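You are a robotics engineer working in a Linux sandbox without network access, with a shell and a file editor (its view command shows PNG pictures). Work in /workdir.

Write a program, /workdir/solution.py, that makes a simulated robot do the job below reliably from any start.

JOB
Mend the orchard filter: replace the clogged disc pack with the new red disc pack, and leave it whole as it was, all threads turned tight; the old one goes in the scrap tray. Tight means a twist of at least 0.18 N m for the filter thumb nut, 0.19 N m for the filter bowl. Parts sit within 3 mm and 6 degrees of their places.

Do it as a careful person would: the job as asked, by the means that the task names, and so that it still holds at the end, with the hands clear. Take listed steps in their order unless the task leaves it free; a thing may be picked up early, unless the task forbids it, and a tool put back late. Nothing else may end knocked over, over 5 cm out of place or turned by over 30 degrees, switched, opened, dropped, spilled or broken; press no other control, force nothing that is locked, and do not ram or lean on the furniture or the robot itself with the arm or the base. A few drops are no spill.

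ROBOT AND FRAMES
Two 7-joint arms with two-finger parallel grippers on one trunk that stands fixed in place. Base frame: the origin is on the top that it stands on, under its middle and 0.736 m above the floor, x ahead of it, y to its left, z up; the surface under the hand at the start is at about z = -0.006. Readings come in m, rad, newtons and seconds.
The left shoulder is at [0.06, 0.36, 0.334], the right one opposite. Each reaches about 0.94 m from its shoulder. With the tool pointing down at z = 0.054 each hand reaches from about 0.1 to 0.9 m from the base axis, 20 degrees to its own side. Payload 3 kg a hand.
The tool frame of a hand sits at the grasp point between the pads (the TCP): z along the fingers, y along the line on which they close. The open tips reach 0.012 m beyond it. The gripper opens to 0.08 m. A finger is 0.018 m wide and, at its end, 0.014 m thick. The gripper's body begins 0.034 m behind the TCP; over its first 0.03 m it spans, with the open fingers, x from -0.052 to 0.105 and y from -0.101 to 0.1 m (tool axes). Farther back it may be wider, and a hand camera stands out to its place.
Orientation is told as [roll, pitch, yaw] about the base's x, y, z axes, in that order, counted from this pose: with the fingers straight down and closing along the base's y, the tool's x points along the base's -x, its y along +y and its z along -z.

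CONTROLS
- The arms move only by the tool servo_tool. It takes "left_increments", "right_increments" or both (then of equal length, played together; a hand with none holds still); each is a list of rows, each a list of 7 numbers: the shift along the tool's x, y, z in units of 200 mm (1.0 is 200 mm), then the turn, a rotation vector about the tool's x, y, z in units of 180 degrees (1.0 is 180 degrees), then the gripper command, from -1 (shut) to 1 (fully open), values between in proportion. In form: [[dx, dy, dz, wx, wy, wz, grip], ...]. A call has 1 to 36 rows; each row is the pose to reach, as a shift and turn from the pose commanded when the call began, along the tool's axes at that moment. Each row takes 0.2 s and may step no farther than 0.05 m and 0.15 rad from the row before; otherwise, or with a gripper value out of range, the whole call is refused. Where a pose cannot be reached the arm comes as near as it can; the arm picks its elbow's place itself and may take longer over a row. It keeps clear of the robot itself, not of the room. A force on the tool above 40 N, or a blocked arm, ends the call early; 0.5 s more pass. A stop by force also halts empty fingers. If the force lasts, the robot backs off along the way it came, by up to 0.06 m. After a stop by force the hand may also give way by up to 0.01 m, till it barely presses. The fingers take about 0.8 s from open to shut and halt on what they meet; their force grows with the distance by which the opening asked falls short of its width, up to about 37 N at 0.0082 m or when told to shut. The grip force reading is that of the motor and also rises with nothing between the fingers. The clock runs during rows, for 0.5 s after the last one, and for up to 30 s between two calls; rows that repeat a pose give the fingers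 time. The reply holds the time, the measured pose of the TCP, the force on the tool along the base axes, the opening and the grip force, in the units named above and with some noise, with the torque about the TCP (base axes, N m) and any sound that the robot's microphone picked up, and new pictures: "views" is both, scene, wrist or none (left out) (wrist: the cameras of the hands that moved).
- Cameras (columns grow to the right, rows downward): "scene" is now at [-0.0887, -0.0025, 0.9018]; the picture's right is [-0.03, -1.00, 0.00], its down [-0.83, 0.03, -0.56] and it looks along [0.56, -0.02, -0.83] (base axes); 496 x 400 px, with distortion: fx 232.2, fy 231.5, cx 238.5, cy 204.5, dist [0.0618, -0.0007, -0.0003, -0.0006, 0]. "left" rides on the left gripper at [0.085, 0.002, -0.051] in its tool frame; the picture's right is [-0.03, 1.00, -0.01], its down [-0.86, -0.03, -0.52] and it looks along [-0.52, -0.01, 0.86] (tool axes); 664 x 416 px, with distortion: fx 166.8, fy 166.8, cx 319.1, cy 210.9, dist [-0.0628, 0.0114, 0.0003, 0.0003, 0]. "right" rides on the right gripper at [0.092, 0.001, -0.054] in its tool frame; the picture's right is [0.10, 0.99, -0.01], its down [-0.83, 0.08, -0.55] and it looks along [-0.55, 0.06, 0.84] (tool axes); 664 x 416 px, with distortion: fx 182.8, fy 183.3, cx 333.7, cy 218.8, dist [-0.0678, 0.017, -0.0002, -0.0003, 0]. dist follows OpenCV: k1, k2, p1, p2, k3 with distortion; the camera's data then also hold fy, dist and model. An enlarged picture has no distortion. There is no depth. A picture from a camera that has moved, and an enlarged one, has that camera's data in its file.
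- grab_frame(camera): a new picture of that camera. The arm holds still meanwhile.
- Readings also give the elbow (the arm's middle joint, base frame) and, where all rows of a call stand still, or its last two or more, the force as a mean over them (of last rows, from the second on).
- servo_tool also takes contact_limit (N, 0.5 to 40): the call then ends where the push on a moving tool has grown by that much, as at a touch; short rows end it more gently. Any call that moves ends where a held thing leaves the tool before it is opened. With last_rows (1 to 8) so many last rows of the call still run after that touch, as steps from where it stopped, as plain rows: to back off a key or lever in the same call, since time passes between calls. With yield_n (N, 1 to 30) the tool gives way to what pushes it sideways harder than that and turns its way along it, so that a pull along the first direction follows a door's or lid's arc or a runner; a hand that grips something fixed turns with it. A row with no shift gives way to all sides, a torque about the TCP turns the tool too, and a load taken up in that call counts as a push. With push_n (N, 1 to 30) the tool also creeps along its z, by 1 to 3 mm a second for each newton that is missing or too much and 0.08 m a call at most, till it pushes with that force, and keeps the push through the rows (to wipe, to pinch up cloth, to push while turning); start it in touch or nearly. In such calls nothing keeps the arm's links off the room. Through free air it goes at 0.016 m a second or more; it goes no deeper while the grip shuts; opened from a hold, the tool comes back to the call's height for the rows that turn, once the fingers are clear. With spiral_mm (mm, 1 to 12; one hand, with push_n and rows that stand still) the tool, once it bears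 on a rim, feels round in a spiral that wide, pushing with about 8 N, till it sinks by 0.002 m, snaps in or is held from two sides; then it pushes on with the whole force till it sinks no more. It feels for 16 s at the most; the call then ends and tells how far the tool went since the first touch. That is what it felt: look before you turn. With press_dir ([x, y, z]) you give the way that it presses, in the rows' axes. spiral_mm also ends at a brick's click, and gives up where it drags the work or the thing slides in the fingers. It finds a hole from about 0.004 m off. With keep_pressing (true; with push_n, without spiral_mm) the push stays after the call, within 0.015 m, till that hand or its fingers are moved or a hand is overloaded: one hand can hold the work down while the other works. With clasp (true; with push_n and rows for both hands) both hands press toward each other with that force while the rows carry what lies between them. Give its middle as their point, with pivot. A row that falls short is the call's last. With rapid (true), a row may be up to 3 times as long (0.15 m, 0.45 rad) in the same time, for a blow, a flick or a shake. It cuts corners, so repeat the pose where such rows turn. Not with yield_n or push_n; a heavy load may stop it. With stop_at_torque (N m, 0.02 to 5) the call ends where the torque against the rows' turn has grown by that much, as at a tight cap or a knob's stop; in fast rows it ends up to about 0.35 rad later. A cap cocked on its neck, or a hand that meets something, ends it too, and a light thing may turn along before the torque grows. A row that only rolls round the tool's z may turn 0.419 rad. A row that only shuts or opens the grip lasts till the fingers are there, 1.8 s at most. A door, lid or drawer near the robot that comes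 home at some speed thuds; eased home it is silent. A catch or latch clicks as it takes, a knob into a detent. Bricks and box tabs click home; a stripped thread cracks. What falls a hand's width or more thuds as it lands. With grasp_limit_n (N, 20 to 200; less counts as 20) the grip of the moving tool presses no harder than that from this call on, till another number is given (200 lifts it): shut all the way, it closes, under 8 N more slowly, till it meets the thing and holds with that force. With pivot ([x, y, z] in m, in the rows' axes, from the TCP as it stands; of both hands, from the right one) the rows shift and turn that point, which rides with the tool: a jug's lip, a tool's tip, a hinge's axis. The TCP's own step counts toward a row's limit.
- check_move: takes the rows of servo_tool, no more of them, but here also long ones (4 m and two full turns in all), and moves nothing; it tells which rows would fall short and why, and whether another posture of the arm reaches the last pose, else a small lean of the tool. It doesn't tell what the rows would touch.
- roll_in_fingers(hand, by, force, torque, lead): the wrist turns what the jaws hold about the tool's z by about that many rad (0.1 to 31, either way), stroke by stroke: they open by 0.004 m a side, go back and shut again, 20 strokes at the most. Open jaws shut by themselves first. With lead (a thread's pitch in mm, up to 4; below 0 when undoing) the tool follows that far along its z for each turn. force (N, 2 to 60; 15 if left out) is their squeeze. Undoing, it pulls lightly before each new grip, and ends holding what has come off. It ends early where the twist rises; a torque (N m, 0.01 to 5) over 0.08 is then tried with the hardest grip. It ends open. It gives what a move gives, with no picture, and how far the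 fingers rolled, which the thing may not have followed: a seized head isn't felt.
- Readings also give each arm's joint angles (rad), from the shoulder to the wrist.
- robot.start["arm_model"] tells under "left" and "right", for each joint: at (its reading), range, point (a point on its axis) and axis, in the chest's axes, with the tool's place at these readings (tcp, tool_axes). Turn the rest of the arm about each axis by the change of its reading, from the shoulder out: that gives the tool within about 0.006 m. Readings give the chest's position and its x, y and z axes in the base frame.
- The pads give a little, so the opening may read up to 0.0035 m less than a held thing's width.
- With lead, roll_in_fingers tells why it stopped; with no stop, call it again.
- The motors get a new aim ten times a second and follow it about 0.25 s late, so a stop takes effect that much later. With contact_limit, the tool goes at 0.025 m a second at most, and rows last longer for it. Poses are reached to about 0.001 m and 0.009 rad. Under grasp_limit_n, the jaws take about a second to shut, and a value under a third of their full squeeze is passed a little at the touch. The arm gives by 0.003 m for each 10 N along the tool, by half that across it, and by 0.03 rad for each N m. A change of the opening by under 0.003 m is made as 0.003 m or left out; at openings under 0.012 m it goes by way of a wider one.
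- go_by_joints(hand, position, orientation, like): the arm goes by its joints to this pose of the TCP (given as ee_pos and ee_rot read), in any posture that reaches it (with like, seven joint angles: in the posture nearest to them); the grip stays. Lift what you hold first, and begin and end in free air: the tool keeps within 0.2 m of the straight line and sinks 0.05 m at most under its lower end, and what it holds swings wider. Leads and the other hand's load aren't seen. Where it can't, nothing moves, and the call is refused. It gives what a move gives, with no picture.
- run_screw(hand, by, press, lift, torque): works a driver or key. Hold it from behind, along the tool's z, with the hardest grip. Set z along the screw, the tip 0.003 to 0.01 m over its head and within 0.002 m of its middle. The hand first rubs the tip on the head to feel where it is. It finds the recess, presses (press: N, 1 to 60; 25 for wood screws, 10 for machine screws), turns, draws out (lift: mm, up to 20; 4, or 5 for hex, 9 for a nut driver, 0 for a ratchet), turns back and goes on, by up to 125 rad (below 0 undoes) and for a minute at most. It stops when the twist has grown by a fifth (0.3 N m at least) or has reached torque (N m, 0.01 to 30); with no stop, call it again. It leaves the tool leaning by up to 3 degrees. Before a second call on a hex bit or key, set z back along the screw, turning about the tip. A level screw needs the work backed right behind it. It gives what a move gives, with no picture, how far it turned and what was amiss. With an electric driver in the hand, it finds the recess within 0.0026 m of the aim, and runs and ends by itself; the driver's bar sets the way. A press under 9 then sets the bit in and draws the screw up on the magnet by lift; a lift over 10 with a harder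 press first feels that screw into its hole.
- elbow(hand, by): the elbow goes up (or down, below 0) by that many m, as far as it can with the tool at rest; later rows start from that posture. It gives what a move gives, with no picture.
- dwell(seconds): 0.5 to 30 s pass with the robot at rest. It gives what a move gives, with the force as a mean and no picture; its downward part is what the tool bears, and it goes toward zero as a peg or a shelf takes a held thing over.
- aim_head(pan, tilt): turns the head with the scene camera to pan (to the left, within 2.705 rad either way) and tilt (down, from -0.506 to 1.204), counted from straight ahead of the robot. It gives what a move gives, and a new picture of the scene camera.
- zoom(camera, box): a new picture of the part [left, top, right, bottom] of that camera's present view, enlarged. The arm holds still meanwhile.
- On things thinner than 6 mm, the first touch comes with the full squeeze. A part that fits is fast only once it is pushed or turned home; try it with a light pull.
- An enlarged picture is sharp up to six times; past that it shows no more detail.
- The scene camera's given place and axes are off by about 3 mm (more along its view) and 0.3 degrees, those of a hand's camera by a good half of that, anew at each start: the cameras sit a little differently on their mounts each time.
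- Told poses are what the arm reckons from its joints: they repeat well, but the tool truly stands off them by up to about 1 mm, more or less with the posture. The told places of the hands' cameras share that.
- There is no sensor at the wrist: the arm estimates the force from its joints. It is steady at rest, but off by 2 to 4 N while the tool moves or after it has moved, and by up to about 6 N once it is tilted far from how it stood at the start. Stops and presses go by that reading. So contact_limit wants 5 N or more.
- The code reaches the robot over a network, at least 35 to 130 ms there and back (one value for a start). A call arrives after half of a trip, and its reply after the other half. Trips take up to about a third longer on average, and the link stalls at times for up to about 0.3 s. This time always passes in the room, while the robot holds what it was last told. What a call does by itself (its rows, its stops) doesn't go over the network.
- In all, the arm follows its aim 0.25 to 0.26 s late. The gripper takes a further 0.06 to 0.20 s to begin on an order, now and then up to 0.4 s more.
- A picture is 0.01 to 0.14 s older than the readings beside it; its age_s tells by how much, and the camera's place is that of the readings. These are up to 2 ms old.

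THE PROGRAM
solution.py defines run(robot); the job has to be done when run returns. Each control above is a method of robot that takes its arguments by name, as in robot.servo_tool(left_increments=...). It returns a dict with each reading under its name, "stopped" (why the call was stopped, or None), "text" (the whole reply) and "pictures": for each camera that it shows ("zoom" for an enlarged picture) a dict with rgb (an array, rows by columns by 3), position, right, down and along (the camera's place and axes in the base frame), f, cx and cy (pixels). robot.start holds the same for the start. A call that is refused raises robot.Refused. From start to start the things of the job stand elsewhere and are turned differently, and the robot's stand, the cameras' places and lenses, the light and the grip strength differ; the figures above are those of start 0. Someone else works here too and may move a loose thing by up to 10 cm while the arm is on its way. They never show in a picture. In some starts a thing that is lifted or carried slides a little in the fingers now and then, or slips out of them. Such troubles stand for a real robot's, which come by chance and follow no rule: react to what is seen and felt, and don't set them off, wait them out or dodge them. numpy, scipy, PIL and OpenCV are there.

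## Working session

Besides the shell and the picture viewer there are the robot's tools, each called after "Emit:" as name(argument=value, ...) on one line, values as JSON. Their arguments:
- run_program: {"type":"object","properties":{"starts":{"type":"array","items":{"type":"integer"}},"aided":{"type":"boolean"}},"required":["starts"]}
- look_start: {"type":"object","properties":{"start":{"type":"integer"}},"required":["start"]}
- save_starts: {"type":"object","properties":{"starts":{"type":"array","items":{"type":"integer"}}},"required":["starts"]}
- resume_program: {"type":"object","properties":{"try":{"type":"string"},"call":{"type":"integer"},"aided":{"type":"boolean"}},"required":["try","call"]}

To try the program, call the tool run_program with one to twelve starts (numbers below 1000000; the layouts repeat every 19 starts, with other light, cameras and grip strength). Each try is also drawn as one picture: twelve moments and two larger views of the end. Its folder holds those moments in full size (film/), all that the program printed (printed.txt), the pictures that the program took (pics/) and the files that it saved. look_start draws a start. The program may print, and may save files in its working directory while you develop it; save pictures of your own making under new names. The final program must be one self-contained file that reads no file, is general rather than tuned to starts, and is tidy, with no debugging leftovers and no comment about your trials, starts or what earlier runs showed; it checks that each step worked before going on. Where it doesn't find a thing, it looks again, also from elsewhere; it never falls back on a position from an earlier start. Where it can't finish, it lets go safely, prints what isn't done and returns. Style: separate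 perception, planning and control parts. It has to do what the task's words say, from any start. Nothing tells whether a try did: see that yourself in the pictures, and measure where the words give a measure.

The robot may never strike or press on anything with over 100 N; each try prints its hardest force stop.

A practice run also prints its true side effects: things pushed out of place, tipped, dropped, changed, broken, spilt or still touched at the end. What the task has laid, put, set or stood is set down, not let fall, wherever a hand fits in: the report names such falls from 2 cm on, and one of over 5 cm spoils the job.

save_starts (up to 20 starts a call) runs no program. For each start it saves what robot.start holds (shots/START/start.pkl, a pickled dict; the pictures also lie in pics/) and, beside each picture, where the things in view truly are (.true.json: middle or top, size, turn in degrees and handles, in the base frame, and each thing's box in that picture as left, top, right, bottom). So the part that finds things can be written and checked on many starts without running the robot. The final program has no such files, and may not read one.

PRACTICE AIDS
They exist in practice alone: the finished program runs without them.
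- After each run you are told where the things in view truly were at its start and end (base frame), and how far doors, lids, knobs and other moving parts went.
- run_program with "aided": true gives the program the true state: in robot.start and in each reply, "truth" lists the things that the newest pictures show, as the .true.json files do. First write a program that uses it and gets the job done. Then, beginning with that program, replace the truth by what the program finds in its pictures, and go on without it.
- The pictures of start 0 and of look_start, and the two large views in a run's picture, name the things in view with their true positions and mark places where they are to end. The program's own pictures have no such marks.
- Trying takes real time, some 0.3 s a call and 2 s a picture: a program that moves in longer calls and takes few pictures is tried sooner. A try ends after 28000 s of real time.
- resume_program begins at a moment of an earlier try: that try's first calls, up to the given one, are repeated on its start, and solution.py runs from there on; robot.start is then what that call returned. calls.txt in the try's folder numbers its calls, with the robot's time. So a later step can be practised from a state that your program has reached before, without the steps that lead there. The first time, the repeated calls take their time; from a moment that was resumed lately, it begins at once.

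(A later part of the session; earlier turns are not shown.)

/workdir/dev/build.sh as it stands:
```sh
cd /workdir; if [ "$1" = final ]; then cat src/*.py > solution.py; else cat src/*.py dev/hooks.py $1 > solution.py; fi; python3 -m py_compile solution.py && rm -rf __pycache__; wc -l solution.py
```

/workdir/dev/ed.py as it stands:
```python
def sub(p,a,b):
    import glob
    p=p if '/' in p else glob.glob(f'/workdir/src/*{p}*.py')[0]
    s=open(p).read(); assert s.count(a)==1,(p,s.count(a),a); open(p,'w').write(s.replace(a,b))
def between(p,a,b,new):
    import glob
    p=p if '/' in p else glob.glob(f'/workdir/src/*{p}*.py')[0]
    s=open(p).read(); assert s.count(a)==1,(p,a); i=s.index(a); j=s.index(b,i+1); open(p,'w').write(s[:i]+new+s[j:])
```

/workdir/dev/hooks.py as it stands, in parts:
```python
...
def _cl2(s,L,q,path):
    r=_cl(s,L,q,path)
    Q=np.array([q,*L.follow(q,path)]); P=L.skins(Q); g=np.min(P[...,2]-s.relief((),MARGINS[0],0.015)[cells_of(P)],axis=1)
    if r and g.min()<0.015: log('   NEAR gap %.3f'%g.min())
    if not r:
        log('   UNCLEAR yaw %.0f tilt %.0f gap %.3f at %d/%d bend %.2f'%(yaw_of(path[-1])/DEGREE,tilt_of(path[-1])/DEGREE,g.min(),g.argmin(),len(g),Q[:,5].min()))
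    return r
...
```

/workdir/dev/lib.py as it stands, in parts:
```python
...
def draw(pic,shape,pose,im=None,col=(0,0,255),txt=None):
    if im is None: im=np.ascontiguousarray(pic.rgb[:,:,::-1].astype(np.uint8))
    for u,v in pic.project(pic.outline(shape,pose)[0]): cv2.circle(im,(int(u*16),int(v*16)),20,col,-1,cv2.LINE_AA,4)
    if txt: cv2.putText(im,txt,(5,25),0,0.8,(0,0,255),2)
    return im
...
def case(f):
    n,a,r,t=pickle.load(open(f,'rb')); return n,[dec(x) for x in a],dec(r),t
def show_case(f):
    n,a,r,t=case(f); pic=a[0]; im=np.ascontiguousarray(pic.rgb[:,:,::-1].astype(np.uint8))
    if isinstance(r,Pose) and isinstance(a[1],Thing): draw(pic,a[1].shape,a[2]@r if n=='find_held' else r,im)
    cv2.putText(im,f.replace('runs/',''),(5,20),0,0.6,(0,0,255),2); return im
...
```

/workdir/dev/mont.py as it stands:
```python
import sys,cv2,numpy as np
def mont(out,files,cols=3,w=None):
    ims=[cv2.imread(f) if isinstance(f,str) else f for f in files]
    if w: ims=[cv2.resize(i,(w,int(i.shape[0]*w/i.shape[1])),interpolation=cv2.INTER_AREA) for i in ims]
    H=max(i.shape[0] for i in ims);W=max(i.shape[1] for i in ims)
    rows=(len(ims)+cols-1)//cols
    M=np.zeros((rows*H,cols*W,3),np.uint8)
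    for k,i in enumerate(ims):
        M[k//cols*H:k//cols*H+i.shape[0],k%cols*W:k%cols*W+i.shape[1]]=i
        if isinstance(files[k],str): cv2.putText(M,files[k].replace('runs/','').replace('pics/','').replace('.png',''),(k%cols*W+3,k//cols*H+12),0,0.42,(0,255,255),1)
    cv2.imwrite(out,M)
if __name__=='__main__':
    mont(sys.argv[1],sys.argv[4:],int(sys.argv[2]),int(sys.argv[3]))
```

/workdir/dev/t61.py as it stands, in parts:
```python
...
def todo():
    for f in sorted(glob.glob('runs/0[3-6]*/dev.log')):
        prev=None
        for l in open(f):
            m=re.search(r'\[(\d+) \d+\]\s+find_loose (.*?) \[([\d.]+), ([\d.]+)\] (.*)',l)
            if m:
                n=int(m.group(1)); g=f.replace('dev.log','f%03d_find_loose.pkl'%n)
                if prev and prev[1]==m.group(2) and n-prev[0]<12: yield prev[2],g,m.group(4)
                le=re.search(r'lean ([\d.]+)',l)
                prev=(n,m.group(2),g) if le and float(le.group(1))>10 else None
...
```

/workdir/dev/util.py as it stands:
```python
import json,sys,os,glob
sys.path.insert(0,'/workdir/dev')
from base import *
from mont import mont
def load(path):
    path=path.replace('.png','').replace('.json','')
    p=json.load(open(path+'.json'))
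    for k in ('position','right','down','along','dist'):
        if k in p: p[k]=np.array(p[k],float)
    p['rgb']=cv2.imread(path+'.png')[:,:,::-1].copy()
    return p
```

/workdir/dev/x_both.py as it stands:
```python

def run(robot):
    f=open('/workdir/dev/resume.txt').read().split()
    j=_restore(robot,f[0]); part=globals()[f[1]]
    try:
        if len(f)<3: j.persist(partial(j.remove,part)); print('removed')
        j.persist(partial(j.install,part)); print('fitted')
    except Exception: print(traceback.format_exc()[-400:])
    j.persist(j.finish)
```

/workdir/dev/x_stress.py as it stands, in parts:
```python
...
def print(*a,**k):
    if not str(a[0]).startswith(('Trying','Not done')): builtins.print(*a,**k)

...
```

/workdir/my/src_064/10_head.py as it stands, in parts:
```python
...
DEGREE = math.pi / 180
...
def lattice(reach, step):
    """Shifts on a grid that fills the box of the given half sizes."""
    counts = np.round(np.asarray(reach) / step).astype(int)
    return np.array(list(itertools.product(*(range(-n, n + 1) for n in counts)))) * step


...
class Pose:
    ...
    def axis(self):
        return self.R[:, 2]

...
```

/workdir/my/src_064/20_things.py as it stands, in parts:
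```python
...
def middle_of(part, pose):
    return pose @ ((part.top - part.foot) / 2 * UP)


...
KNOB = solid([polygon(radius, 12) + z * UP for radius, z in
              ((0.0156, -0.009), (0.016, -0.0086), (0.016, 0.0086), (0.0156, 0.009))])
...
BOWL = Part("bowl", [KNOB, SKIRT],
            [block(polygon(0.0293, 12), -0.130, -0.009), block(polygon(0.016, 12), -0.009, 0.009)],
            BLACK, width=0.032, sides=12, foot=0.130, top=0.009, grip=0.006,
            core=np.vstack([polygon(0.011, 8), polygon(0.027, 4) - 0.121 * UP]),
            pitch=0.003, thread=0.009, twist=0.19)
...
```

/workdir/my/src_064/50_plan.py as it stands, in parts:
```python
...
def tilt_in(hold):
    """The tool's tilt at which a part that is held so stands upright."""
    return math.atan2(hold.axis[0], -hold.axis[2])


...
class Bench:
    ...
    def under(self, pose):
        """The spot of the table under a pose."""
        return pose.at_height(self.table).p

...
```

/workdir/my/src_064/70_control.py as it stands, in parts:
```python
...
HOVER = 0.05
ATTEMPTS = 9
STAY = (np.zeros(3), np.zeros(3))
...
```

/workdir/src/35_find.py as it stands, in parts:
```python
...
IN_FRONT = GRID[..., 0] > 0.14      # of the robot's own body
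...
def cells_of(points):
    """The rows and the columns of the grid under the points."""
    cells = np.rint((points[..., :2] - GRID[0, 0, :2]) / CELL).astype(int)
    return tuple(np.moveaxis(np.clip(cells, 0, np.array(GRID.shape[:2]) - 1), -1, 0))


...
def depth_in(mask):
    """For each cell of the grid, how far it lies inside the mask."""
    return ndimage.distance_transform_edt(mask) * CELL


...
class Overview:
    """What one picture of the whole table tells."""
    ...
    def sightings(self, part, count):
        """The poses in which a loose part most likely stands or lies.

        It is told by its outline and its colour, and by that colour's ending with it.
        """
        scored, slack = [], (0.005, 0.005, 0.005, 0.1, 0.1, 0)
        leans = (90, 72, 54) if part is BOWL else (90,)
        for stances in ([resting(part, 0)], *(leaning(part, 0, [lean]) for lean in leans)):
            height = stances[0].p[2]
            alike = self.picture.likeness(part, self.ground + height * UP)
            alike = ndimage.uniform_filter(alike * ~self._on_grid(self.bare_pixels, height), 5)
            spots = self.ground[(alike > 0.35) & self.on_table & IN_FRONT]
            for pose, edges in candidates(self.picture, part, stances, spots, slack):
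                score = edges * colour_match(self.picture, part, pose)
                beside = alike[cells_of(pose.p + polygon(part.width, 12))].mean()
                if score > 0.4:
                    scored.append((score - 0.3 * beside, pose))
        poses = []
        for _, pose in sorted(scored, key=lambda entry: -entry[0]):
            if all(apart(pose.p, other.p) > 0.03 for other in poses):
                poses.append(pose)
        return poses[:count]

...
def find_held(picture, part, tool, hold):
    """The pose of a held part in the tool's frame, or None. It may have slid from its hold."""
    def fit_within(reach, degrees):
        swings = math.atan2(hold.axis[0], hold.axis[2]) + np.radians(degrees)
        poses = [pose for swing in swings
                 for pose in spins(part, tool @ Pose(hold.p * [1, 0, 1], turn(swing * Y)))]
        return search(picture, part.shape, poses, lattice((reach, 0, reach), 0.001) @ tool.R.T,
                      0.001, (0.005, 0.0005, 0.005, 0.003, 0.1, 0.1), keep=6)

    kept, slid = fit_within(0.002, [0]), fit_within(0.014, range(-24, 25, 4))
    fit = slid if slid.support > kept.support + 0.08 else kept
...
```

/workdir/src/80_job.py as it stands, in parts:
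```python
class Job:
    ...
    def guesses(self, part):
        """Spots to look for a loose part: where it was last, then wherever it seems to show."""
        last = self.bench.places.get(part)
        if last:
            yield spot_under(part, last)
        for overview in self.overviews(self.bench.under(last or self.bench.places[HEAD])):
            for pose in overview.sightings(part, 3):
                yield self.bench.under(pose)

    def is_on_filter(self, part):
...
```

```bash
cd /workdir && echo "/workdir/runs/065_start5045/b110.pkl NUT" > dev/resume.txt
```

```text
(no output)
```

Emit:
resume_program(try="065_start5045", call=110, aided=true)

```text
start 5045: the program ran to its end; ended at 424 s after 140 calls; force stops 0; side effects: none; picture: runs/068_start5045/film.png
truly, at the start (base frame, m): filter head middle [0.455, -0.114, 0.074], turned 75.0 degrees; red disc pack middle [0.505, -0.363, 0.015], turned 86.0 degrees; yellow disc pack middle [0.455, -0.114, 0.097], turned 75.0 degrees; blue disc pack middle [0.455, -0.114, 0.119], turned 75.0 degrees; filter collar middle [0.455, -0.114, 0.135], turned 75.0 degrees; filter thumb nut middle [0.455, -0.114, 0.148], turned 75.0 degrees; filter bowl middle [0.455, -0.114, 0.123], turned -119.0 degrees; clogged disc pack middle [0.455, -0.114, 0.075], turned 75.0 degrees; filter scrap top [0.492, 0.155, 0.0], turned 91.0 degrees; scrap tray middle [0.492, 0.155, 0.011], turned 91.0 degrees; filter spares board middle [0.486, -0.302, 0.005], turned 88.0 degrees
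truly, at the end (base frame, m): filter head middle [0.455, -0.114, 0.074], turned 75.0 degrees; red disc pack middle [0.505, -0.363, 0.015], turned 86.0 degrees; yellow disc pack middle [0.455, -0.113, 0.097], turned 75.0 degrees; blue disc pack middle [0.454, -0.113, 0.119], turned 75.0 degrees; filter collar middle [0.454, -0.113, 0.135], turned 75.0 degrees; filter thumb nut middle [0.455, -0.114, 0.148], turned 111.0 degrees; filter bowl middle [0.321, 0.26, 0.066], turned -114.0 degrees; clogged disc pack middle [0.455, -0.114, 0.075], turned 75.0 degrees; filter scrap top [0.492, 0.155, 0.0], turned 91.0 degrees; orange t-shirt middle [0.176, -0.629, 0.032], its own corners (two of the hem, then the upper outer ends) [[0.245, -0.635, 0.004], [0.187, -0.631, 0.004], [0.155, -0.531, 0.003], [0.223, -0.723, 0.003]], the middle of its top edge [0.073, -0.606, 0.004], 22% lying open
removed
fitted
```

```bash
cd /workdir && echo "/workdir/runs/065_start5048/b827.pkl BOWL only" > dev/resume.txt
```

```text
(no output)
```

Emit:
resume_program(try="065_start5048", call=827, aided=true)

```text
start 5048: the program ran to its end; ended at 1702 s after 223 calls; force stops 0; side effects: none; picture: runs/069_start5048/film.png
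truly, at the start (base frame, m): filter head middle [0.411, -0.013, 0.076], turned 150.0 degrees; red disc pack middle [0.517, -0.211, 0.017], turned 134.0 degrees; yellow disc pack middle [0.411, -0.013, 0.099], turned 150.0 degrees; blue disc pack middle [0.411, -0.013, 0.121], turned 150.0 degrees; filter collar middle [0.411, -0.013, 0.137], turned 150.0 degrees; filter thumb nut middle [0.411, -0.013, 0.151], turned -159.0 degrees; filter bowl middle [0.411, -0.013, 0.125], turned 38.0 degrees; clogged disc pack middle [0.411, -0.013, 0.077], turned 150.0 degrees; filter scrap top [0.292, 0.162, 0.002], turned 125.0 degrees; filter spares board middle [0.567, -0.225, 0.007], turned 171.0 degrees; orchard filter leaflet middle [0.205, -0.202, 0.13], turned 130.0 degrees
truly, at the end (base frame, m): filter head middle [0.411, -0.013, 0.076], turned 150.0 degrees; red disc pack middle [0.41, -0.013, 0.077], turned 149.0 degrees; yellow disc pack middle [0.411, -0.013, 0.099], turned 141.0 degrees; blue disc pack middle [0.411, -0.013, 0.121], turned 165.0 degrees; filter collar middle [0.411, -0.013, 0.136], turned 69.0 degrees; filter thumb nut middle [0.411, -0.013, 0.149], turned 169.0 degrees; filter bowl middle [0.411, -0.013, 0.123], turned 159.0 degrees; clogged disc pack middle [0.304, 0.171, 0.013], turned 65.0 degrees; filter scrap top [0.292, 0.162, 0.002], turned 125.0 degrees; orange t-shirt middle [0.528, -0.577, 0.035], its own corners (two of the hem, then the upper outer ends) [[0.576, -0.53, 0.005], [0.538, -0.571, 0.005], [0.439, -0.53, 0.005], [0.621, -0.596, 0.005]], the middle of its top edge [0.446, -0.64, 0.005], 21% lying open; small wash basket middle [0.519, -0.572, 0.031], turned 133.0 degrees
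Trying again, since the bowl is no longer in the fingers.
Trying again, since the bowl is not to be found within reach.
fitted
```

```bash
cd /workdir && grep -v "PRED\|UNCLEAR\|check:" runs/069_start5048/dev.log | cut -c1-150 | head -75
```

```text
[3 1202] install bowl
[5 1203]    find_held bowl [0.35, 0.38] NONE 0.7s
[5 1203] TROUBLE the bowl is no longer in the fingers
[6 1205] install bowl
[9 1208]    at [411. -14. 189.] yaw 55 tilt 0 gaps [95. 95. 86. 86.] q [ 0.4 -0.1  0.3  2.3  0.1  1.  -0.2]
[11 1209]    find_upright bowl [0.55] NONE 0.1s
[11 1209] pick_up bowl
[14 1213]    at [389.  79. 227.] yaw 135 tilt 30 gaps [165. 165. 131. 131.] q [ 0.7  0.4  0.5  1.9 -0.7  1.3 -0.8]
[16 1214]    find_loose bowl [0.42, 0.42] NONE 11.6s
[18 1228]    at [389.  79. 257.] yaw 135 tilt 30 gaps [209. 209. 180. 155.] q [ 0.6  0.2  0.5  2.  -0.6  1.2 -0.9]
[22 1239]    at [385.  24. 227.] yaw 120 tilt 30 gaps [192. 180. 143. 134.] q [ 0.7  0.3  0.5  2.  -0.6  1.3 -0.6]
[24 1240]    find_loose bowl [0.62, 0.78] off [  3.3   1.8 142.5] lean 12.2 ERR [ -88.6 -120.5   53.6] lean 12.2/91 12.3s
[26 1254]    at [431.  79. 227.] yaw 135 tilt 30 gaps [192. 192. 191. 191.] q [ 0.7  0.4  0.5  1.9 -0.7  1.3 -0.8]
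[28 1255]    find_loose bowl [0.41, 0.57] NONE 12.3s
[31 1274]    at [ 400. -600.  420.] yaw 0 tilt 0 gaps [171. 171. 171. 171.] q [-0.1 -0.5 -0.4  2.3 -0.2  1.3 -0.4]
[35 1312]    at [405.  29. 227.] yaw 120 tilt 30 gaps [192. 183. 183. 140.] q [ 0.7  0.4  0.5  1.9 -0.6  1.3 -0.6]
[37 1312]    find_loose bowl [0.65, 0.75] off [-17.4  -4.3 142.1] lean 11.8 ERR [ -92.6 -122.2   53.2] lean 11.8/91 11.0s
[39 1325]    at [459.  19. 227.] yaw 135 tilt 30 gaps [182. 182. 173. 155.] q [ 0.6  0.3  0.5  2.  -0.7  1.2 -0.9]
[41 1326]    find_loose bowl [0.22, 0.43] NONE 11.1s
[43 1341]    at [331. 220. 227.] yaw 0 tilt 30 gaps [216. 216. 216. 207.] q [0.7 0.8 0.3 1.2 0.2 1.5 0.9]
[45 1342]    find_loose bowl [0.3, 0.48] NONE 10.0s
[48 1358]    at [402. 163. 260.] yaw 165 tilt 30 gaps [207. 203. 198. 177.] q [ 0.6  0.3  0.5  1.9 -0.8  1.  -1.3]
[52 1369]    at [337.  -2. 260.] yaw 105 tilt 30 gaps [177. 177. 169. 169.] q [ 0.6  0.   0.5  2.2 -0.4  1.3 -0.6]
[56 1380]    at [390.  32. 227.] yaw 120 tilt 30 gaps [192. 192. 162. 142.] q [ 0.7  0.3  0.5  1.9 -0.6  1.3 -0.6]
[58 1380]    find_loose bowl [0.63, 0.72] off [ -1.7  -6.9 141.4] lean 12.6 ERR [ -89.4 -122.4   52.6] lean 12.6/91 11.5s
[60 1394]    at [413. -36. 227.] yaw 105 tilt 30 gaps [182. 173. 173. 148.] q [ 0.6  0.3  0.4  2.  -0.5  1.3 -0.5]
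[62 1394]    find_loose bowl [0.19, 0.41] NONE 11.0s
[64 1406]    at [368.  10. 227.] yaw 105 tilt 30 gaps [192. 183. 171. 151.] q [ 0.7  0.4  0.5  1.9 -0.5  1.4 -0.5]
[66 1407]    find_loose bowl [0.27, 0.51] NONE 11.5s
[68 1422]    at [565. -15. 260.] yaw 135 tilt 30 gaps [223. 223. 209. 201.] q [ 0.4  0.3  0.4  1.9 -0.7  1.  -1.2]
[72 1429]    at [441.  74. 227.] yaw 135 tilt 30 gaps [192. 192. 190. 182.] q [ 0.7  0.4  0.5  1.9 -0.7  1.3 -0.8]
[74 1430]    find_loose bowl [0.35, 0.57] NONE 11.9s
[80 1445]    at [202. 137. 260.] yaw 195 tilt 30 gaps [59. 59. 59. -5.] q [ 0.7 -0.1  0.7  2.4 -0.7  0.7 -1.5]
[84 1459]    at [ 355. -257.  327.] yaw 60 tilt 30 gaps [84. 84. 73. 62.] q [ 0.2 -0.5  0.3  2.5 -0.2  1.5 -0.6]
[88 1465]    at [ 550. -250.  260.] yaw 90 tilt 30 gaps [206. 202. 197. 197.] q [ 0.1  0.1  0.2  2.2 -0.5  1.2 -0.9]
[90 1466] TROUBLE the bowl is not to be found within reach
[93 1475] go_by_joints     elbow [-0.2 -0.5 -0.3  2.3 -0.1  1.3 -0.5] None
[93 1475] install bowl
[97 1483]    at [411. -14. 189.] yaw 55 tilt 0 gaps [159. 159. 139. 131.] q [ 0.3 -0.1  0.4  2.3  0.1  1.  -0.2]
[99 1484]    find_upright bowl [0.55] NONE 0.1s
[99 1484] pick_up bowl
[102 1488]    at [386.  30. 257.] yaw 120 tilt 30 gaps [215. 206. 168. 155.] q [ 0.5  0.1  0.6  2.1 -0.6  1.2 -0.8]
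[106 1501]    at [505. 146. 227.] yaw 165 tilt 30 gaps [220. 220. 201. 182.] q [ 0.6  0.4  0.6  1.9 -0.9  1.  -1.2]
[108 1502]    find_loose bowl [0.46, 0.78] off [-0.4  0.3 27. ] lean 88.8 ERR [ 0.4 -0.5 -1.4] lean 88.8/91 13.0s
[110 1519]    at [557. 138.  24.] yaw 224 tilt -13 gaps [ 6.  6.  1. -4.] q [ 0.4  1.1  0.7  1.2 -0.6  1.3 -2.9]
[112 1519]    find_again bowl [0.78] off [-1.3  0.1  0.6] lean 89.1 ERR [-1.2 -0.2 -1.1] lean 89.1/91 0.1s
[122 1530]    find_held bowl [0.59, 0.74] hold [-9.3 -0.   2.3] tilt 63.8 (was [-6.7  0.3 -0.9] 77.5) ERR [ -1.8  -2.3 -17.5] lean 77.3/90 0.5s
[122 1530] park bowl
[124 1535]    at [ 643. -119.  137.] yaw 150 tilt 64 gaps [109.  99.  99.  89.] q [ 0.4  0.4  0.2  2.1 -1.7  1.  -0.7]
[125 1538]     servo_tool stopped in row 13 (right hand): TOUCH z 135.3 F [ 0.3 -0.9 -0.9] Tz -0.1 w 0.0309
[127 1541] pick_up bowl
[130 1544]    at [606. -84. 225.] yaw 135 tilt 30 gaps [164. 164. 147. 130.] q [ 0.4  0.3  0.4  2.  -0.8  1.  -1.1]
[132 1544]    find_loose bowl [0.35, 0.49] NONE 10.8s
[134 1557]    at [606. -84. 257.] yaw 135 tilt 30 gaps [224. 224. 207. 199.] q [ 0.2  0.3  0.3  2.  -0.8  0.9 -1.3]
[138 1563]    at [576. -70. 227.] yaw 135 tilt 30 gaps [183. 183. 183. 183.] q [ 0.4  0.2  0.4  2.1 -0.8  1.  -1.1]
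[140 1564]    find_loose bowl [0.81, 0.65] off [  0.8  -0.4 128.7] lean 0.0 ERR [ 0.  -1.5 -1.5] lean 0.0/0 11.7s
[142 1581]    at [ 612. -105.  132.] yaw 30 tilt 0 gaps [30. 30. 30. 30.] q [ 0.2  0.4  0.2  2.  -0.1  0.8 -0. ]
[144 1582]    find_loose bowl [0.81, 0.57] off [ -1.2   0.4 131.4] lean 0.0 ERR [-1.1 -1.1 -0.1] lean 0.0/0 11.6s
[144 1582]    find_again bowl [0.81, 0.57] off [-1.2  0.4  1.4] lean 0.0 ERR [-1.1 -1.1 -0.1] lean 0.0/0 11.6s
[151 1601]    find_held bowl [0.84, 0.84] hold [-0.6 -0.   6.3] tilt 0.1 (was [-0.   0.2  5.9] 0.2) ERR [-0.6 -0.6 -0.4] lean 0.2/0 0.7s
[151 1601] put_on bowl
[153 1605]    at [411. -14. 190.] yaw 75 tilt 0 gaps [159. 159. 140. 131.] q [ 0.4  0.   0.5  2.1 -0.   1.  -0.5]
[155 1606]    find_upright thumb nut [0.97] off [-0.4  0.1 -0.5] lean 0.0 ERR [-0.7 -0.5 -0.2] lean 0.0/0 0.2s
[158 1608]    find_held bowl [0.79, 0.79] hold [-0.5  0.   6.2] tilt 0.2 (was [-0.6 -0.   6.3] 0.1) ERR [-0.1 -0.3 -1.1] lean 0.2/0 0.7s
[161 1616]     servo_tool stopped in row 22 (right hand): TOUCH z 198.1 F [-3.5  0.1 -1.3] Tz -0.05 w 0.031
[163 1620]     servo_tool stopped in row 2 (right hand): TOUCH z 197.6 F [-2.6 -1.1  0.3] Tz -0.05 w 0.031
[166 1623] screw_on bowl
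[169 1627]    at [411. -14. 189.] yaw 55 tilt 0 gaps [159. 159. 139. 131.] q [ 0.5 -0.1  0.3  2.3  0.   1.  -0.2]
[171 1628]    find_upright bowl [0.99] off [-0.3 -0.1  3.5] lean 0.0 ERR [-0.5 -0.8 -1.2] lean 0.0/0 0.2s
[190 1670]     servo_tool stopped in row 14 (right hand): the torque grew by the amount asked; the commanded pose is now the measured one z 188.8 F [-
[202 1681]     mean twist -0.123 gf 0
[213 1690]     mean twist 0.398 gf 33
[218 1695]    at [410. -14. 189.] yaw 55 tilt 0 gaps [159. 159. 139. 131.] q [ 0.4 -0.1  0.4  2.3  0.1  1.  -0.2]
[220 1696]    find_upright bowl [0.97] off [-0.   0.4 -5. ] lean 0.0 ERR [-0.5 -0.4 -0.7] lean 0.0/0 0.1s
[220 1696] finish
```

```bash
cd /workdir && cat > dev/t62.py <<'E'
exec(open('/workdir/dev/lib.py').read())
ims=[]
f='runs/069_start5048/f122_find_held.pkl'
n,a,r,t=case(f); im=show_case(f); draw(a[0],BOWL.shape,a[2]@a[3],im,(0,255,0)); ims.append(im)
for f in sorted(glob.glob('runs/069_start5048/f*_overview.pkl'))[:5]:
    n,a,r,t=case(f); o=Overview(*a); s=o.sightings(BOWL,8)
    c=np.array(t['filter bowl']['centre']) if 'filter bowl' in t else np.zeros(3)
    print(f,[(round(1000*np.linalg.norm(middle_of(BOWL,p)-c)),round(p.lean/DEGREE)) for p in s], o.on_table[cells_of(np.array([0.557,0.138,0]))])
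    im=np.ascontiguousarray(a[0].rgb[:,:,::-1].astype(np.uint8))
    for p in s: draw(a[0],BOWL.shape,p,im)
    ims.append(im)
mont('my/t62.png',ims,3,520)
E
python3 dev/t62.py
```

```text
runs/069_start5048/f003_overview.pkl [(382, 1), (415, 87), (140, 87), (110, 54), (389, 73), (426, 53), (280, 74), (360, 56)] False
runs/069_start5048/f020_overview.pkl [(153, 3), (123, 72)] False
runs/069_start5048/f032_overview.pkl [(137, 4), (136, 90), (295, 86), (281, 74), (99, 50), (42, 51), (293, 86), (121, 71)] False
runs/069_start5048/f050_overview.pkl [] False
runs/069_start5048/f054_overview.pkl [(150, 4), (154, 49), (122, 90)] False
```

View /workdir/my/t62.png

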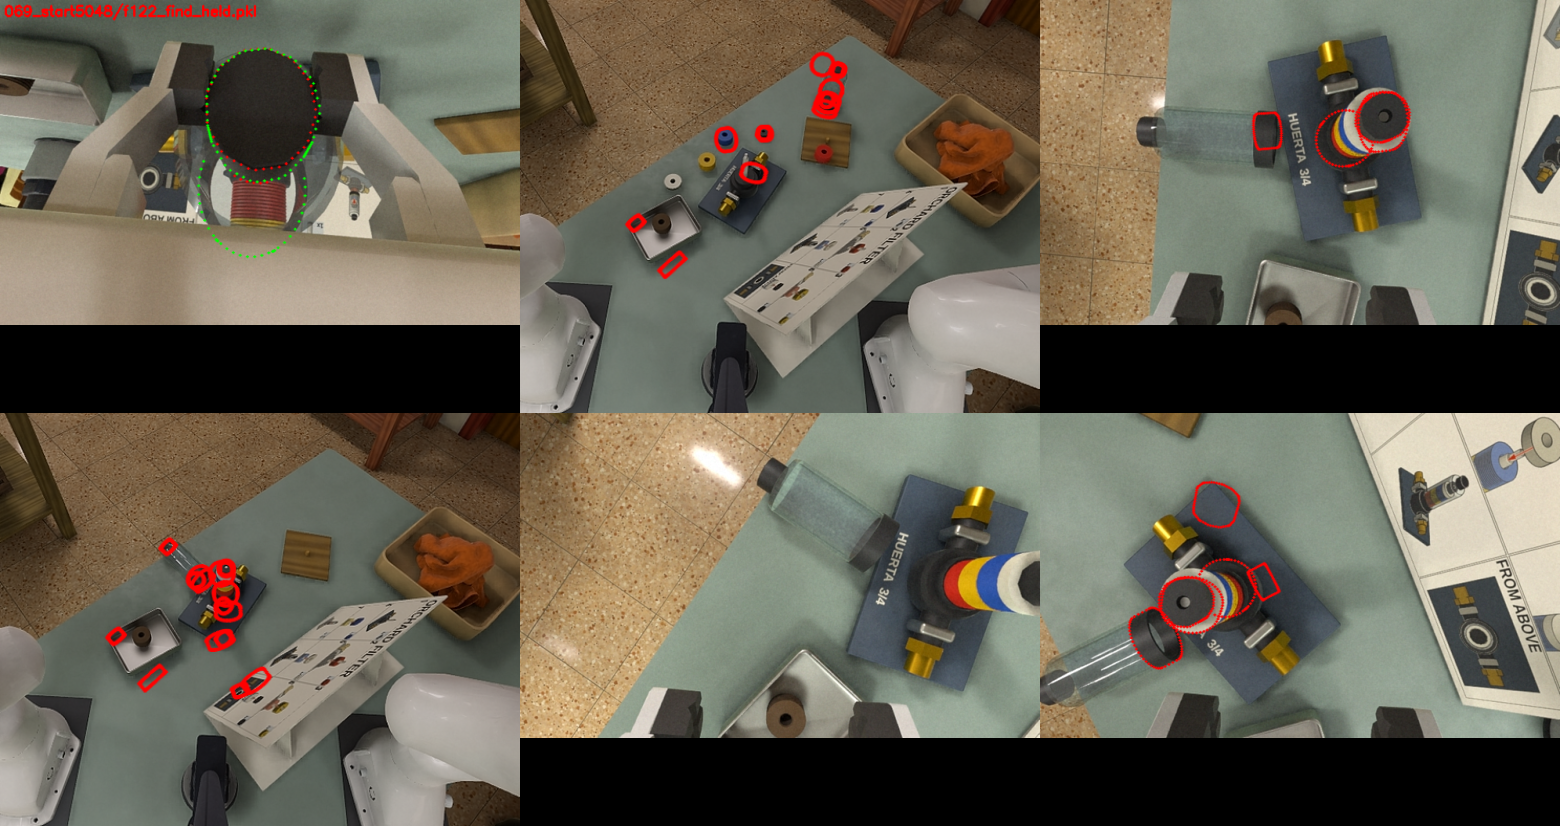

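```bash
cd /workdir && cat > /tmp/e4.py <<'E'
exec(open('/workdir/dev/ed.py').read())
sub('find','''        leans = (90, 72, 54) if part is BOWL else (90,)
''','''        leans = (90, 72, 54) if part is BOWL else (90,)
        within = IN_FRONT & (depth_in(~self.on_table) < 0.6 * part.foot)    # it may overhang
''')
sub('find','''(alike > 0.35) & self.on_table & IN_FRONT]''','''(alike > 0.35) & within]''')
sub('find','''        return search(picture, part.shape, poses, lattice((reach, 0, reach), 0.001) @ tool.R.T,
                      0.001, (0.005, 0.0005, 0.005, 0.003, 0.1, 0.1), keep=6)

''','''        return search(picture, shape, poses, lattice((reach, 0, reach), 0.001) @ tool.R.T, 0.001,
                      (0.005, 0.0005, 0.005, 0.003, 0.1, 0.1), keep=6)

    skirt_hidden = part is BOWL and abs(hold.axis[0]) > 0.7
    shape = [KNOB] if skirt_hidden else part.shape
''')
sub('job','''            for pose in overview.sightings(part, 3):
                yield self.bench.under(pose)
''','''            poses = itertools.filterfalse(self.bench.on_spindle, overview.sightings(part, 4))
            yield from map(self.bench.under, itertools.islice(poses, 3))
''')
E
python3 /tmp/e4.py && awk 'length>100' src/*.py; python3 dev/t62.py; cat > dev/t63.py <<'E'
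exec(open('/workdir/dev/lib.py').read())
import re
_s=search; SUP=[]
def search(*a,**k):
    f=_s(*a,**k); SUP.append(round(f.support,2)); return f
for f in sorted(glob.glob('runs/0[3-6]*/dev.log')):
    k=0
    for l in open(f):
        m=re.search(r'\[(\d+) \d+\]\s+find_held bowl',l)
        if m:
            try: n,a,r,t=case(f.replace('dev.log','f%03d_find_held.pkl'%int(m.group(1))))
            except Exception: continue
            if len(a)==4 and abs(a[3].axis[0])>0.45 and k<2:
                k+=1; SUP.clear(); q=find_held(*a); o=t.get('filter bowl')
                e=lambda h: h and o and round(float(1000*np.linalg.norm(middle_of(BOWL,a[2]@h)-o['centre'])),1)
                print(f[5:-8],m.group(1),'tilt %.0f'%(tilt_in(a[3])/DEGREE),SUP,'prior',e(a[3]),'old',e(r),'new',e(q))
E
python3 dev/t63.py
```

```text
runs/069_start5048/f003_overview.pkl [(382, 1), (415, 87), (140, 87), (110, 54), (389, 73), (426, 53), (280, 74), (360, 56)] False
runs/069_start5048/f020_overview.pkl [(3, 89), (153, 3), (123, 72)] False
runs/069_start5048/f032_overview.pkl [(5, 90), (137, 4), (136, 90), (295, 86), (281, 74), (99, 50), (42, 51), (293, 86)] False
runs/069_start5048/f050_overview.pkl [(2, 89)] False
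runs/069_start5048/f054_overview.pkl [(2, 89), (150, 4), (154, 49), (341, 77), (122, 90)] False
040_start1004 57 tilt 60 [0.95, 0.95] prior 2.1 old 2.2 new 1.6
042_start200 657 tilt 61 [0.84, 0.85] prior 1.0 old 1.8 new 1.9
042_start201 574 tilt 61 [0.88, 0.91] prior 0.9 old 1.6 new 2.5
042_start203 598 tilt 61 [0.86, 0.92] prior 0.9 old 1.7 new 1.2
042_start203 611 tilt 63 [0.83, 0.88] prior 2.4 old 1.7 new 1.8
042_start205 582 tilt 86 [0.91, 0.91] prior 1.1 old 1.2 new 1.3
062_start5005 29 tilt 82 [0.88, 0.88] prior 3.0 old 29.1 new 0.9
064_start5017 97 tilt 65 [0.9, 0.93] prior 2.1 old 1.2 new 1.1
065_start5012 158 tilt 86 [0.89, 0.89] prior 0.9 old 1.3 new 1.4
065_start5012 160 tilt 86 [0.91, 0.9] prior 1.3 old 1.3 new 1.4
065_start5033 185 tilt 82 [0.91, 0.71] prior 1.0 old 0.8 new 0.2
065_start5048 105 tilt 73 [0.78, 0.67] prior 2.2 old 3.0 new 1.5
066_start5012 5 tilt 86 [0.9, 0.9] prior 1.3 old 1.3 new 1.4
067_start5012 5 tilt 86 [0.91, 0.91] prior 1.1 old 1.1 new 1.2
067_start5012 38 tilt 86 [0.91, 0.83] prior 1.0 old 0.7 new 0.9
069_start5048 122 tilt 78 [0.77, 0.84] prior 1.4 old 17.8 new 1.6
```

```bash
cd /workdir && sh dev/build.sh dev/x_both.py && echo "/workdir/runs/065_start5006/b054.pkl BOWL" > dev/resume.txt
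```

```text
1940 solution.py
```

Emit:
resume_program(try="065_start5006", call=54, aided=true)

```text
start 5006: the program ran to its end; ended at 886 s after 244 calls; force stops 0; side effects: none; picture: runs/070_start5006/film.png
truly, at the start (base frame, m): filter head middle [0.472, 0.09, 0.078], turned 157.0 degrees; red disc pack middle [0.607, -0.072, 0.019], turned 152.0 degrees; yellow disc pack middle [0.472, 0.09, 0.101], turned 157.0 degrees; blue disc pack middle [0.472, 0.09, 0.123], turned 157.0 degrees; filter collar middle [0.472, 0.09, 0.139], turned 157.0 degrees; filter thumb nut middle [0.472, 0.09, 0.152], turned -74.0 degrees; filter bowl middle [0.472, 0.09, 0.127], turned -43.0 degrees; clogged disc pack middle [0.472, 0.09, 0.079], turned 157.0 degrees; filter scrap top [0.193, 0.159, 0.004], turned 131.0 degrees; filter spares board middle [0.645, -0.101, 0.009], turned 170.0 degrees
truly, at the end (base frame, m): filter head middle [0.472, 0.09, 0.078], turned 157.0 degrees; red disc pack middle [0.607, -0.072, 0.019], turned 152.0 degrees; yellow disc pack middle [0.472, 0.09, 0.101], turned 157.0 degrees; blue disc pack middle [0.472, 0.09, 0.123], turned 157.0 degrees; filter collar middle [0.472, 0.09, 0.139], turned 157.0 degrees; filter thumb nut middle [0.472, 0.09, 0.152], turned -74.0 degrees; filter bowl middle [0.345, -0.071, 0.029], turned -97.0 degrees; clogged disc pack middle [0.472, 0.09, 0.079], turned 157.0 degrees; filter scrap top [0.193, 0.159, 0.004], turned 131.0 degrees; orange t-shirt middle [0.602, -0.489, 0.037], its own corners (two of the hem, then the upper outer ends) [[0.641, -0.434, 0.007], [0.611, -0.481, 0.007], [0.506, -0.461, 0.007], [0.697, -0.49, 0.007]], the middle of its top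 edge [0.533, -0.567, 0.008], 21% lying open
Trying again, since the bowl had to be slid into the open.
Trying again, since the bowl is not to be found within reach.
Trying again, since the bowl had to be slid into the open.
Trying again, since the bowl had to be slid into the open.
Trying again, since the bowl had to be slid into the open.
Trying again, since the bowl had to be slid into the open.
Trying again, since the bowl had to be slid into the open.
Trying again, since the bowl had to be slid into the open.
 1674, in seek
    if pose and (tool := self.reach_for(part, pose, tilt)):
                         ~~~~~~~~~~~~~~^^^^^^^^^^^^^^^^^^
  File "solution.py", line 1645, in reach_for
    self.slide_out(part)
    ~~~~~~~~~~~~~~^^^^^^
  File "solution.py", line 1667, in slide_out
    raise Trouble(f"the {part.name} had to be slid into the open")
<run_path>.Trouble: the bowl had to be slid into the open
```

```bash
cd /workdir && grep -v "PRED\|check:\|NONE" runs/070_start5006/dev.log | cut -c1-150 | tail -32; ls runs/070_start5006/b*; cat > dev/t57.py <<'E'
exec(open('/workdir/dev/lib.py').read())
fs=sorted(glob.glob('runs/070_start5006/f*_find_loose.pkl'))
fs=[f for f in fs if case(f)[2] is not None and case(f)[2].lean>1]
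mont('my/t57.png',[show_case(f) for f in fs[:3]+fs[-3:]],3,420)
E
python3 dev/t57.py
```

```text
[194 772]    find_again bowl [0.5] off [0.1 0.3 0.3] lean 89.2 ERR [-0.1 -0.9 -0.5] lean 89.2/91 0.1s
[196 779]     servo_tool stopped in row 19 (right hand): TOUCH z 70.5 F [1.1 0.6 2.1] Tz -0.17 w 0.0
[197 782] TROUBLE the bowl had to be slid into the open
[199 784] remove bowl
[199 784] pick_up bowl
[202 788]    at [297. -64. 228.] yaw 60 tilt 30 gaps [198. 171.  92.  42.] q [ 0.6  0.2  0.4  2.  -0.1  1.4 -0. ]
[204 789]    find_loose bowl [0.31, 0.82] off [-3.8 -9.  29.2] lean 89.0 ERR [ 0.2 -0.5 -0.3] lean 89.0/91 10.1s
[204 789] TROUBLE the arm has no room to get there
[206 803]    at [ 328. -118.   71.] yaw 90 tilt 52 gaps [  32.   15.  -12. -177.] q [ 0.6  0.3  0.4  2.3 -0.5  1.4 -0.2]
[208 804]    find_again bowl [0.51] off [ 0.5  0.4 -0.1] lean 89.2 ERR [ 0.7 -0.3 -0.6] lean 89.2/91 0.1s
[210 810]     servo_tool stopped in row 20 (right hand): TOUCH z 70.4 F [-0.1  1.2  2.2] Tz -0.13 w 0.0
[211 813] TROUBLE the bowl had to be slid into the open
[213 816] remove bowl
[213 816] pick_up bowl
[216 820]    at [298. -54. 229.] yaw 60 tilt 30 gaps [197. 179. 166.  42.] q [ 0.6  0.3  0.4  2.  -0.1  1.4 -0. ]
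[218 820]    find_loose bowl [0.33, 0.82] off [-2.6 -3.9 29.1] lean 89.1 ERR [-0.2 -1.  -0.2] lean 89.1/91 10.3s
[218 820] TROUBLE the arm has no room to get there
[220 834]    at [ 331. -103.   71.] yaw 90 tilt 52 gaps [ 32.  15.   8. -37.] q [ 0.6  0.3  0.4  2.3 -0.5  1.5 -0.2]
[222 835]    find_again bowl [0.51] off [ 0.4  0.3 -0.3] lean 89.4 ERR [ 0.3 -0.7 -0.8] lean 89.4/91 0.1s
[224 842]     servo_tool stopped in row 20 (right hand): TOUCH z 70.3 F [-1.8  0.1  3.6] Tz 0.03 w 0.0
[225 844] TROUBLE the bowl had to be slid into the open
[227 847] remove bowl
[227 847] pick_up bowl
[230 851]    at [289. -33. 229.] yaw 75 tilt 30 gaps [189. 169. 161. 161.] q [ 0.6  0.3  0.5  2.  -0.2  1.4 -0.1]
[232 852]    find_loose bowl [0.24, 0.86] off [-3.2 -9.4 29.8] lean 89.3 ERR [-0.1 -0.6  0.3] lean 89.3/91 10.6s
[232 852] TROUBLE the arm has no room to get there
[234 866]    at [334. -97.  72.] yaw 45 tilt 36 gaps [  15.   15.   15. -106.] q [ 0.4  0.2  0.3  2.3 -0.1  1.3  0. ]
[236 867]    find_again bowl [0.76] off [-0.4  0.8 -1.3] lean 89.2 ERR [-0.6  0.1 -0.9] lean 89.2/91 0.1s
[238 873]     servo_tool stopped in row 20 (right hand): TOUCH z 71.1 F [0.4 0.7 2.3] Tz 0.03 w 0.0
[239 876] TROUBLE the bowl had to be slid into the open
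[241 878] finish
[244 886]    at [ 400. -600.  420.] yaw 0 tilt 0 gaps [168. 168. 168. 168.] q [-0.1 -0.5 -0.4  2.3 -0.2  1.3 -0.4]
runs/070_start5006/b003.pkl
runs/070_start5006/b016.pkl
runs/070_start5006/b023.pkl
runs/070_start5006/b025.pkl
runs/070_start5006/b030.pkl
runs/070_start5006/b042.pkl
runs/070_start5006/b055.pkl
runs/070_start5006/b075.pkl
runs/070_start5006/b091.pkl
runs/070_start5006/b117.pkl
runs/070_start5006/b126.pkl
runs/070_start5006/b148.pkl
runs/070_start5006/b155.pkl
runs/070_start5006/b157.pkl
runs/070_start5006/b162.pkl
runs/070_start5006/b169.pkl
runs/070_start5006/b171.pkl
runs/070_start5006/b176.pkl
runs/070_start5006/b183.pkl
runs/070_start5006/b185.pkl
runs/070_start5006/b190.pkl
runs/070_start5006/b197.pkl
runs/070_start5006/b199.pkl
runs/070_start5006/b204.pkl
runs/070_start5006/b211.pkl
runs/070_start5006/b213.pkl
runs/070_start5006/b218.pkl
runs/070_start5006/b225.pkl
runs/070_start5006/b227.pkl
runs/070_start5006/b232.pkl
runs/070_start5006/b239.pkl
```

View /workdir/my/t57.png

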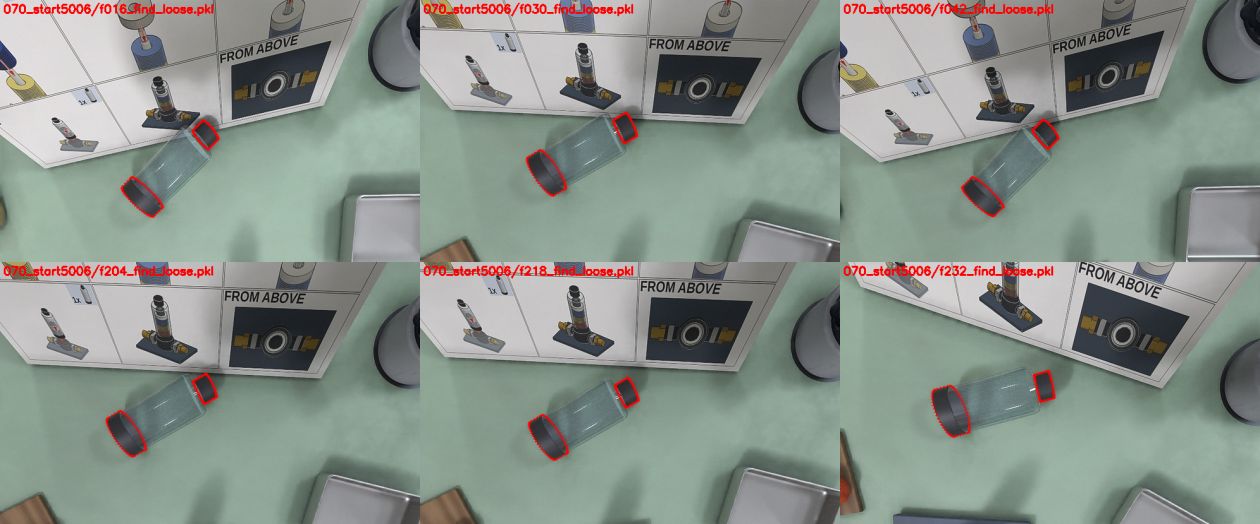

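```bash
cd /workdir && sed -i 's/^ATTEMPTS = 9/ATTEMPTS = 12/' src/70_control.py && rm -rf my/src_070 && cp -r src my/src_070 && sh dev/build.sh dev/x_stress.py && df -h /workdir | tail -1
```

```text
1964 solution.py
/dev/vda        252G   18G   64G  23% /
```

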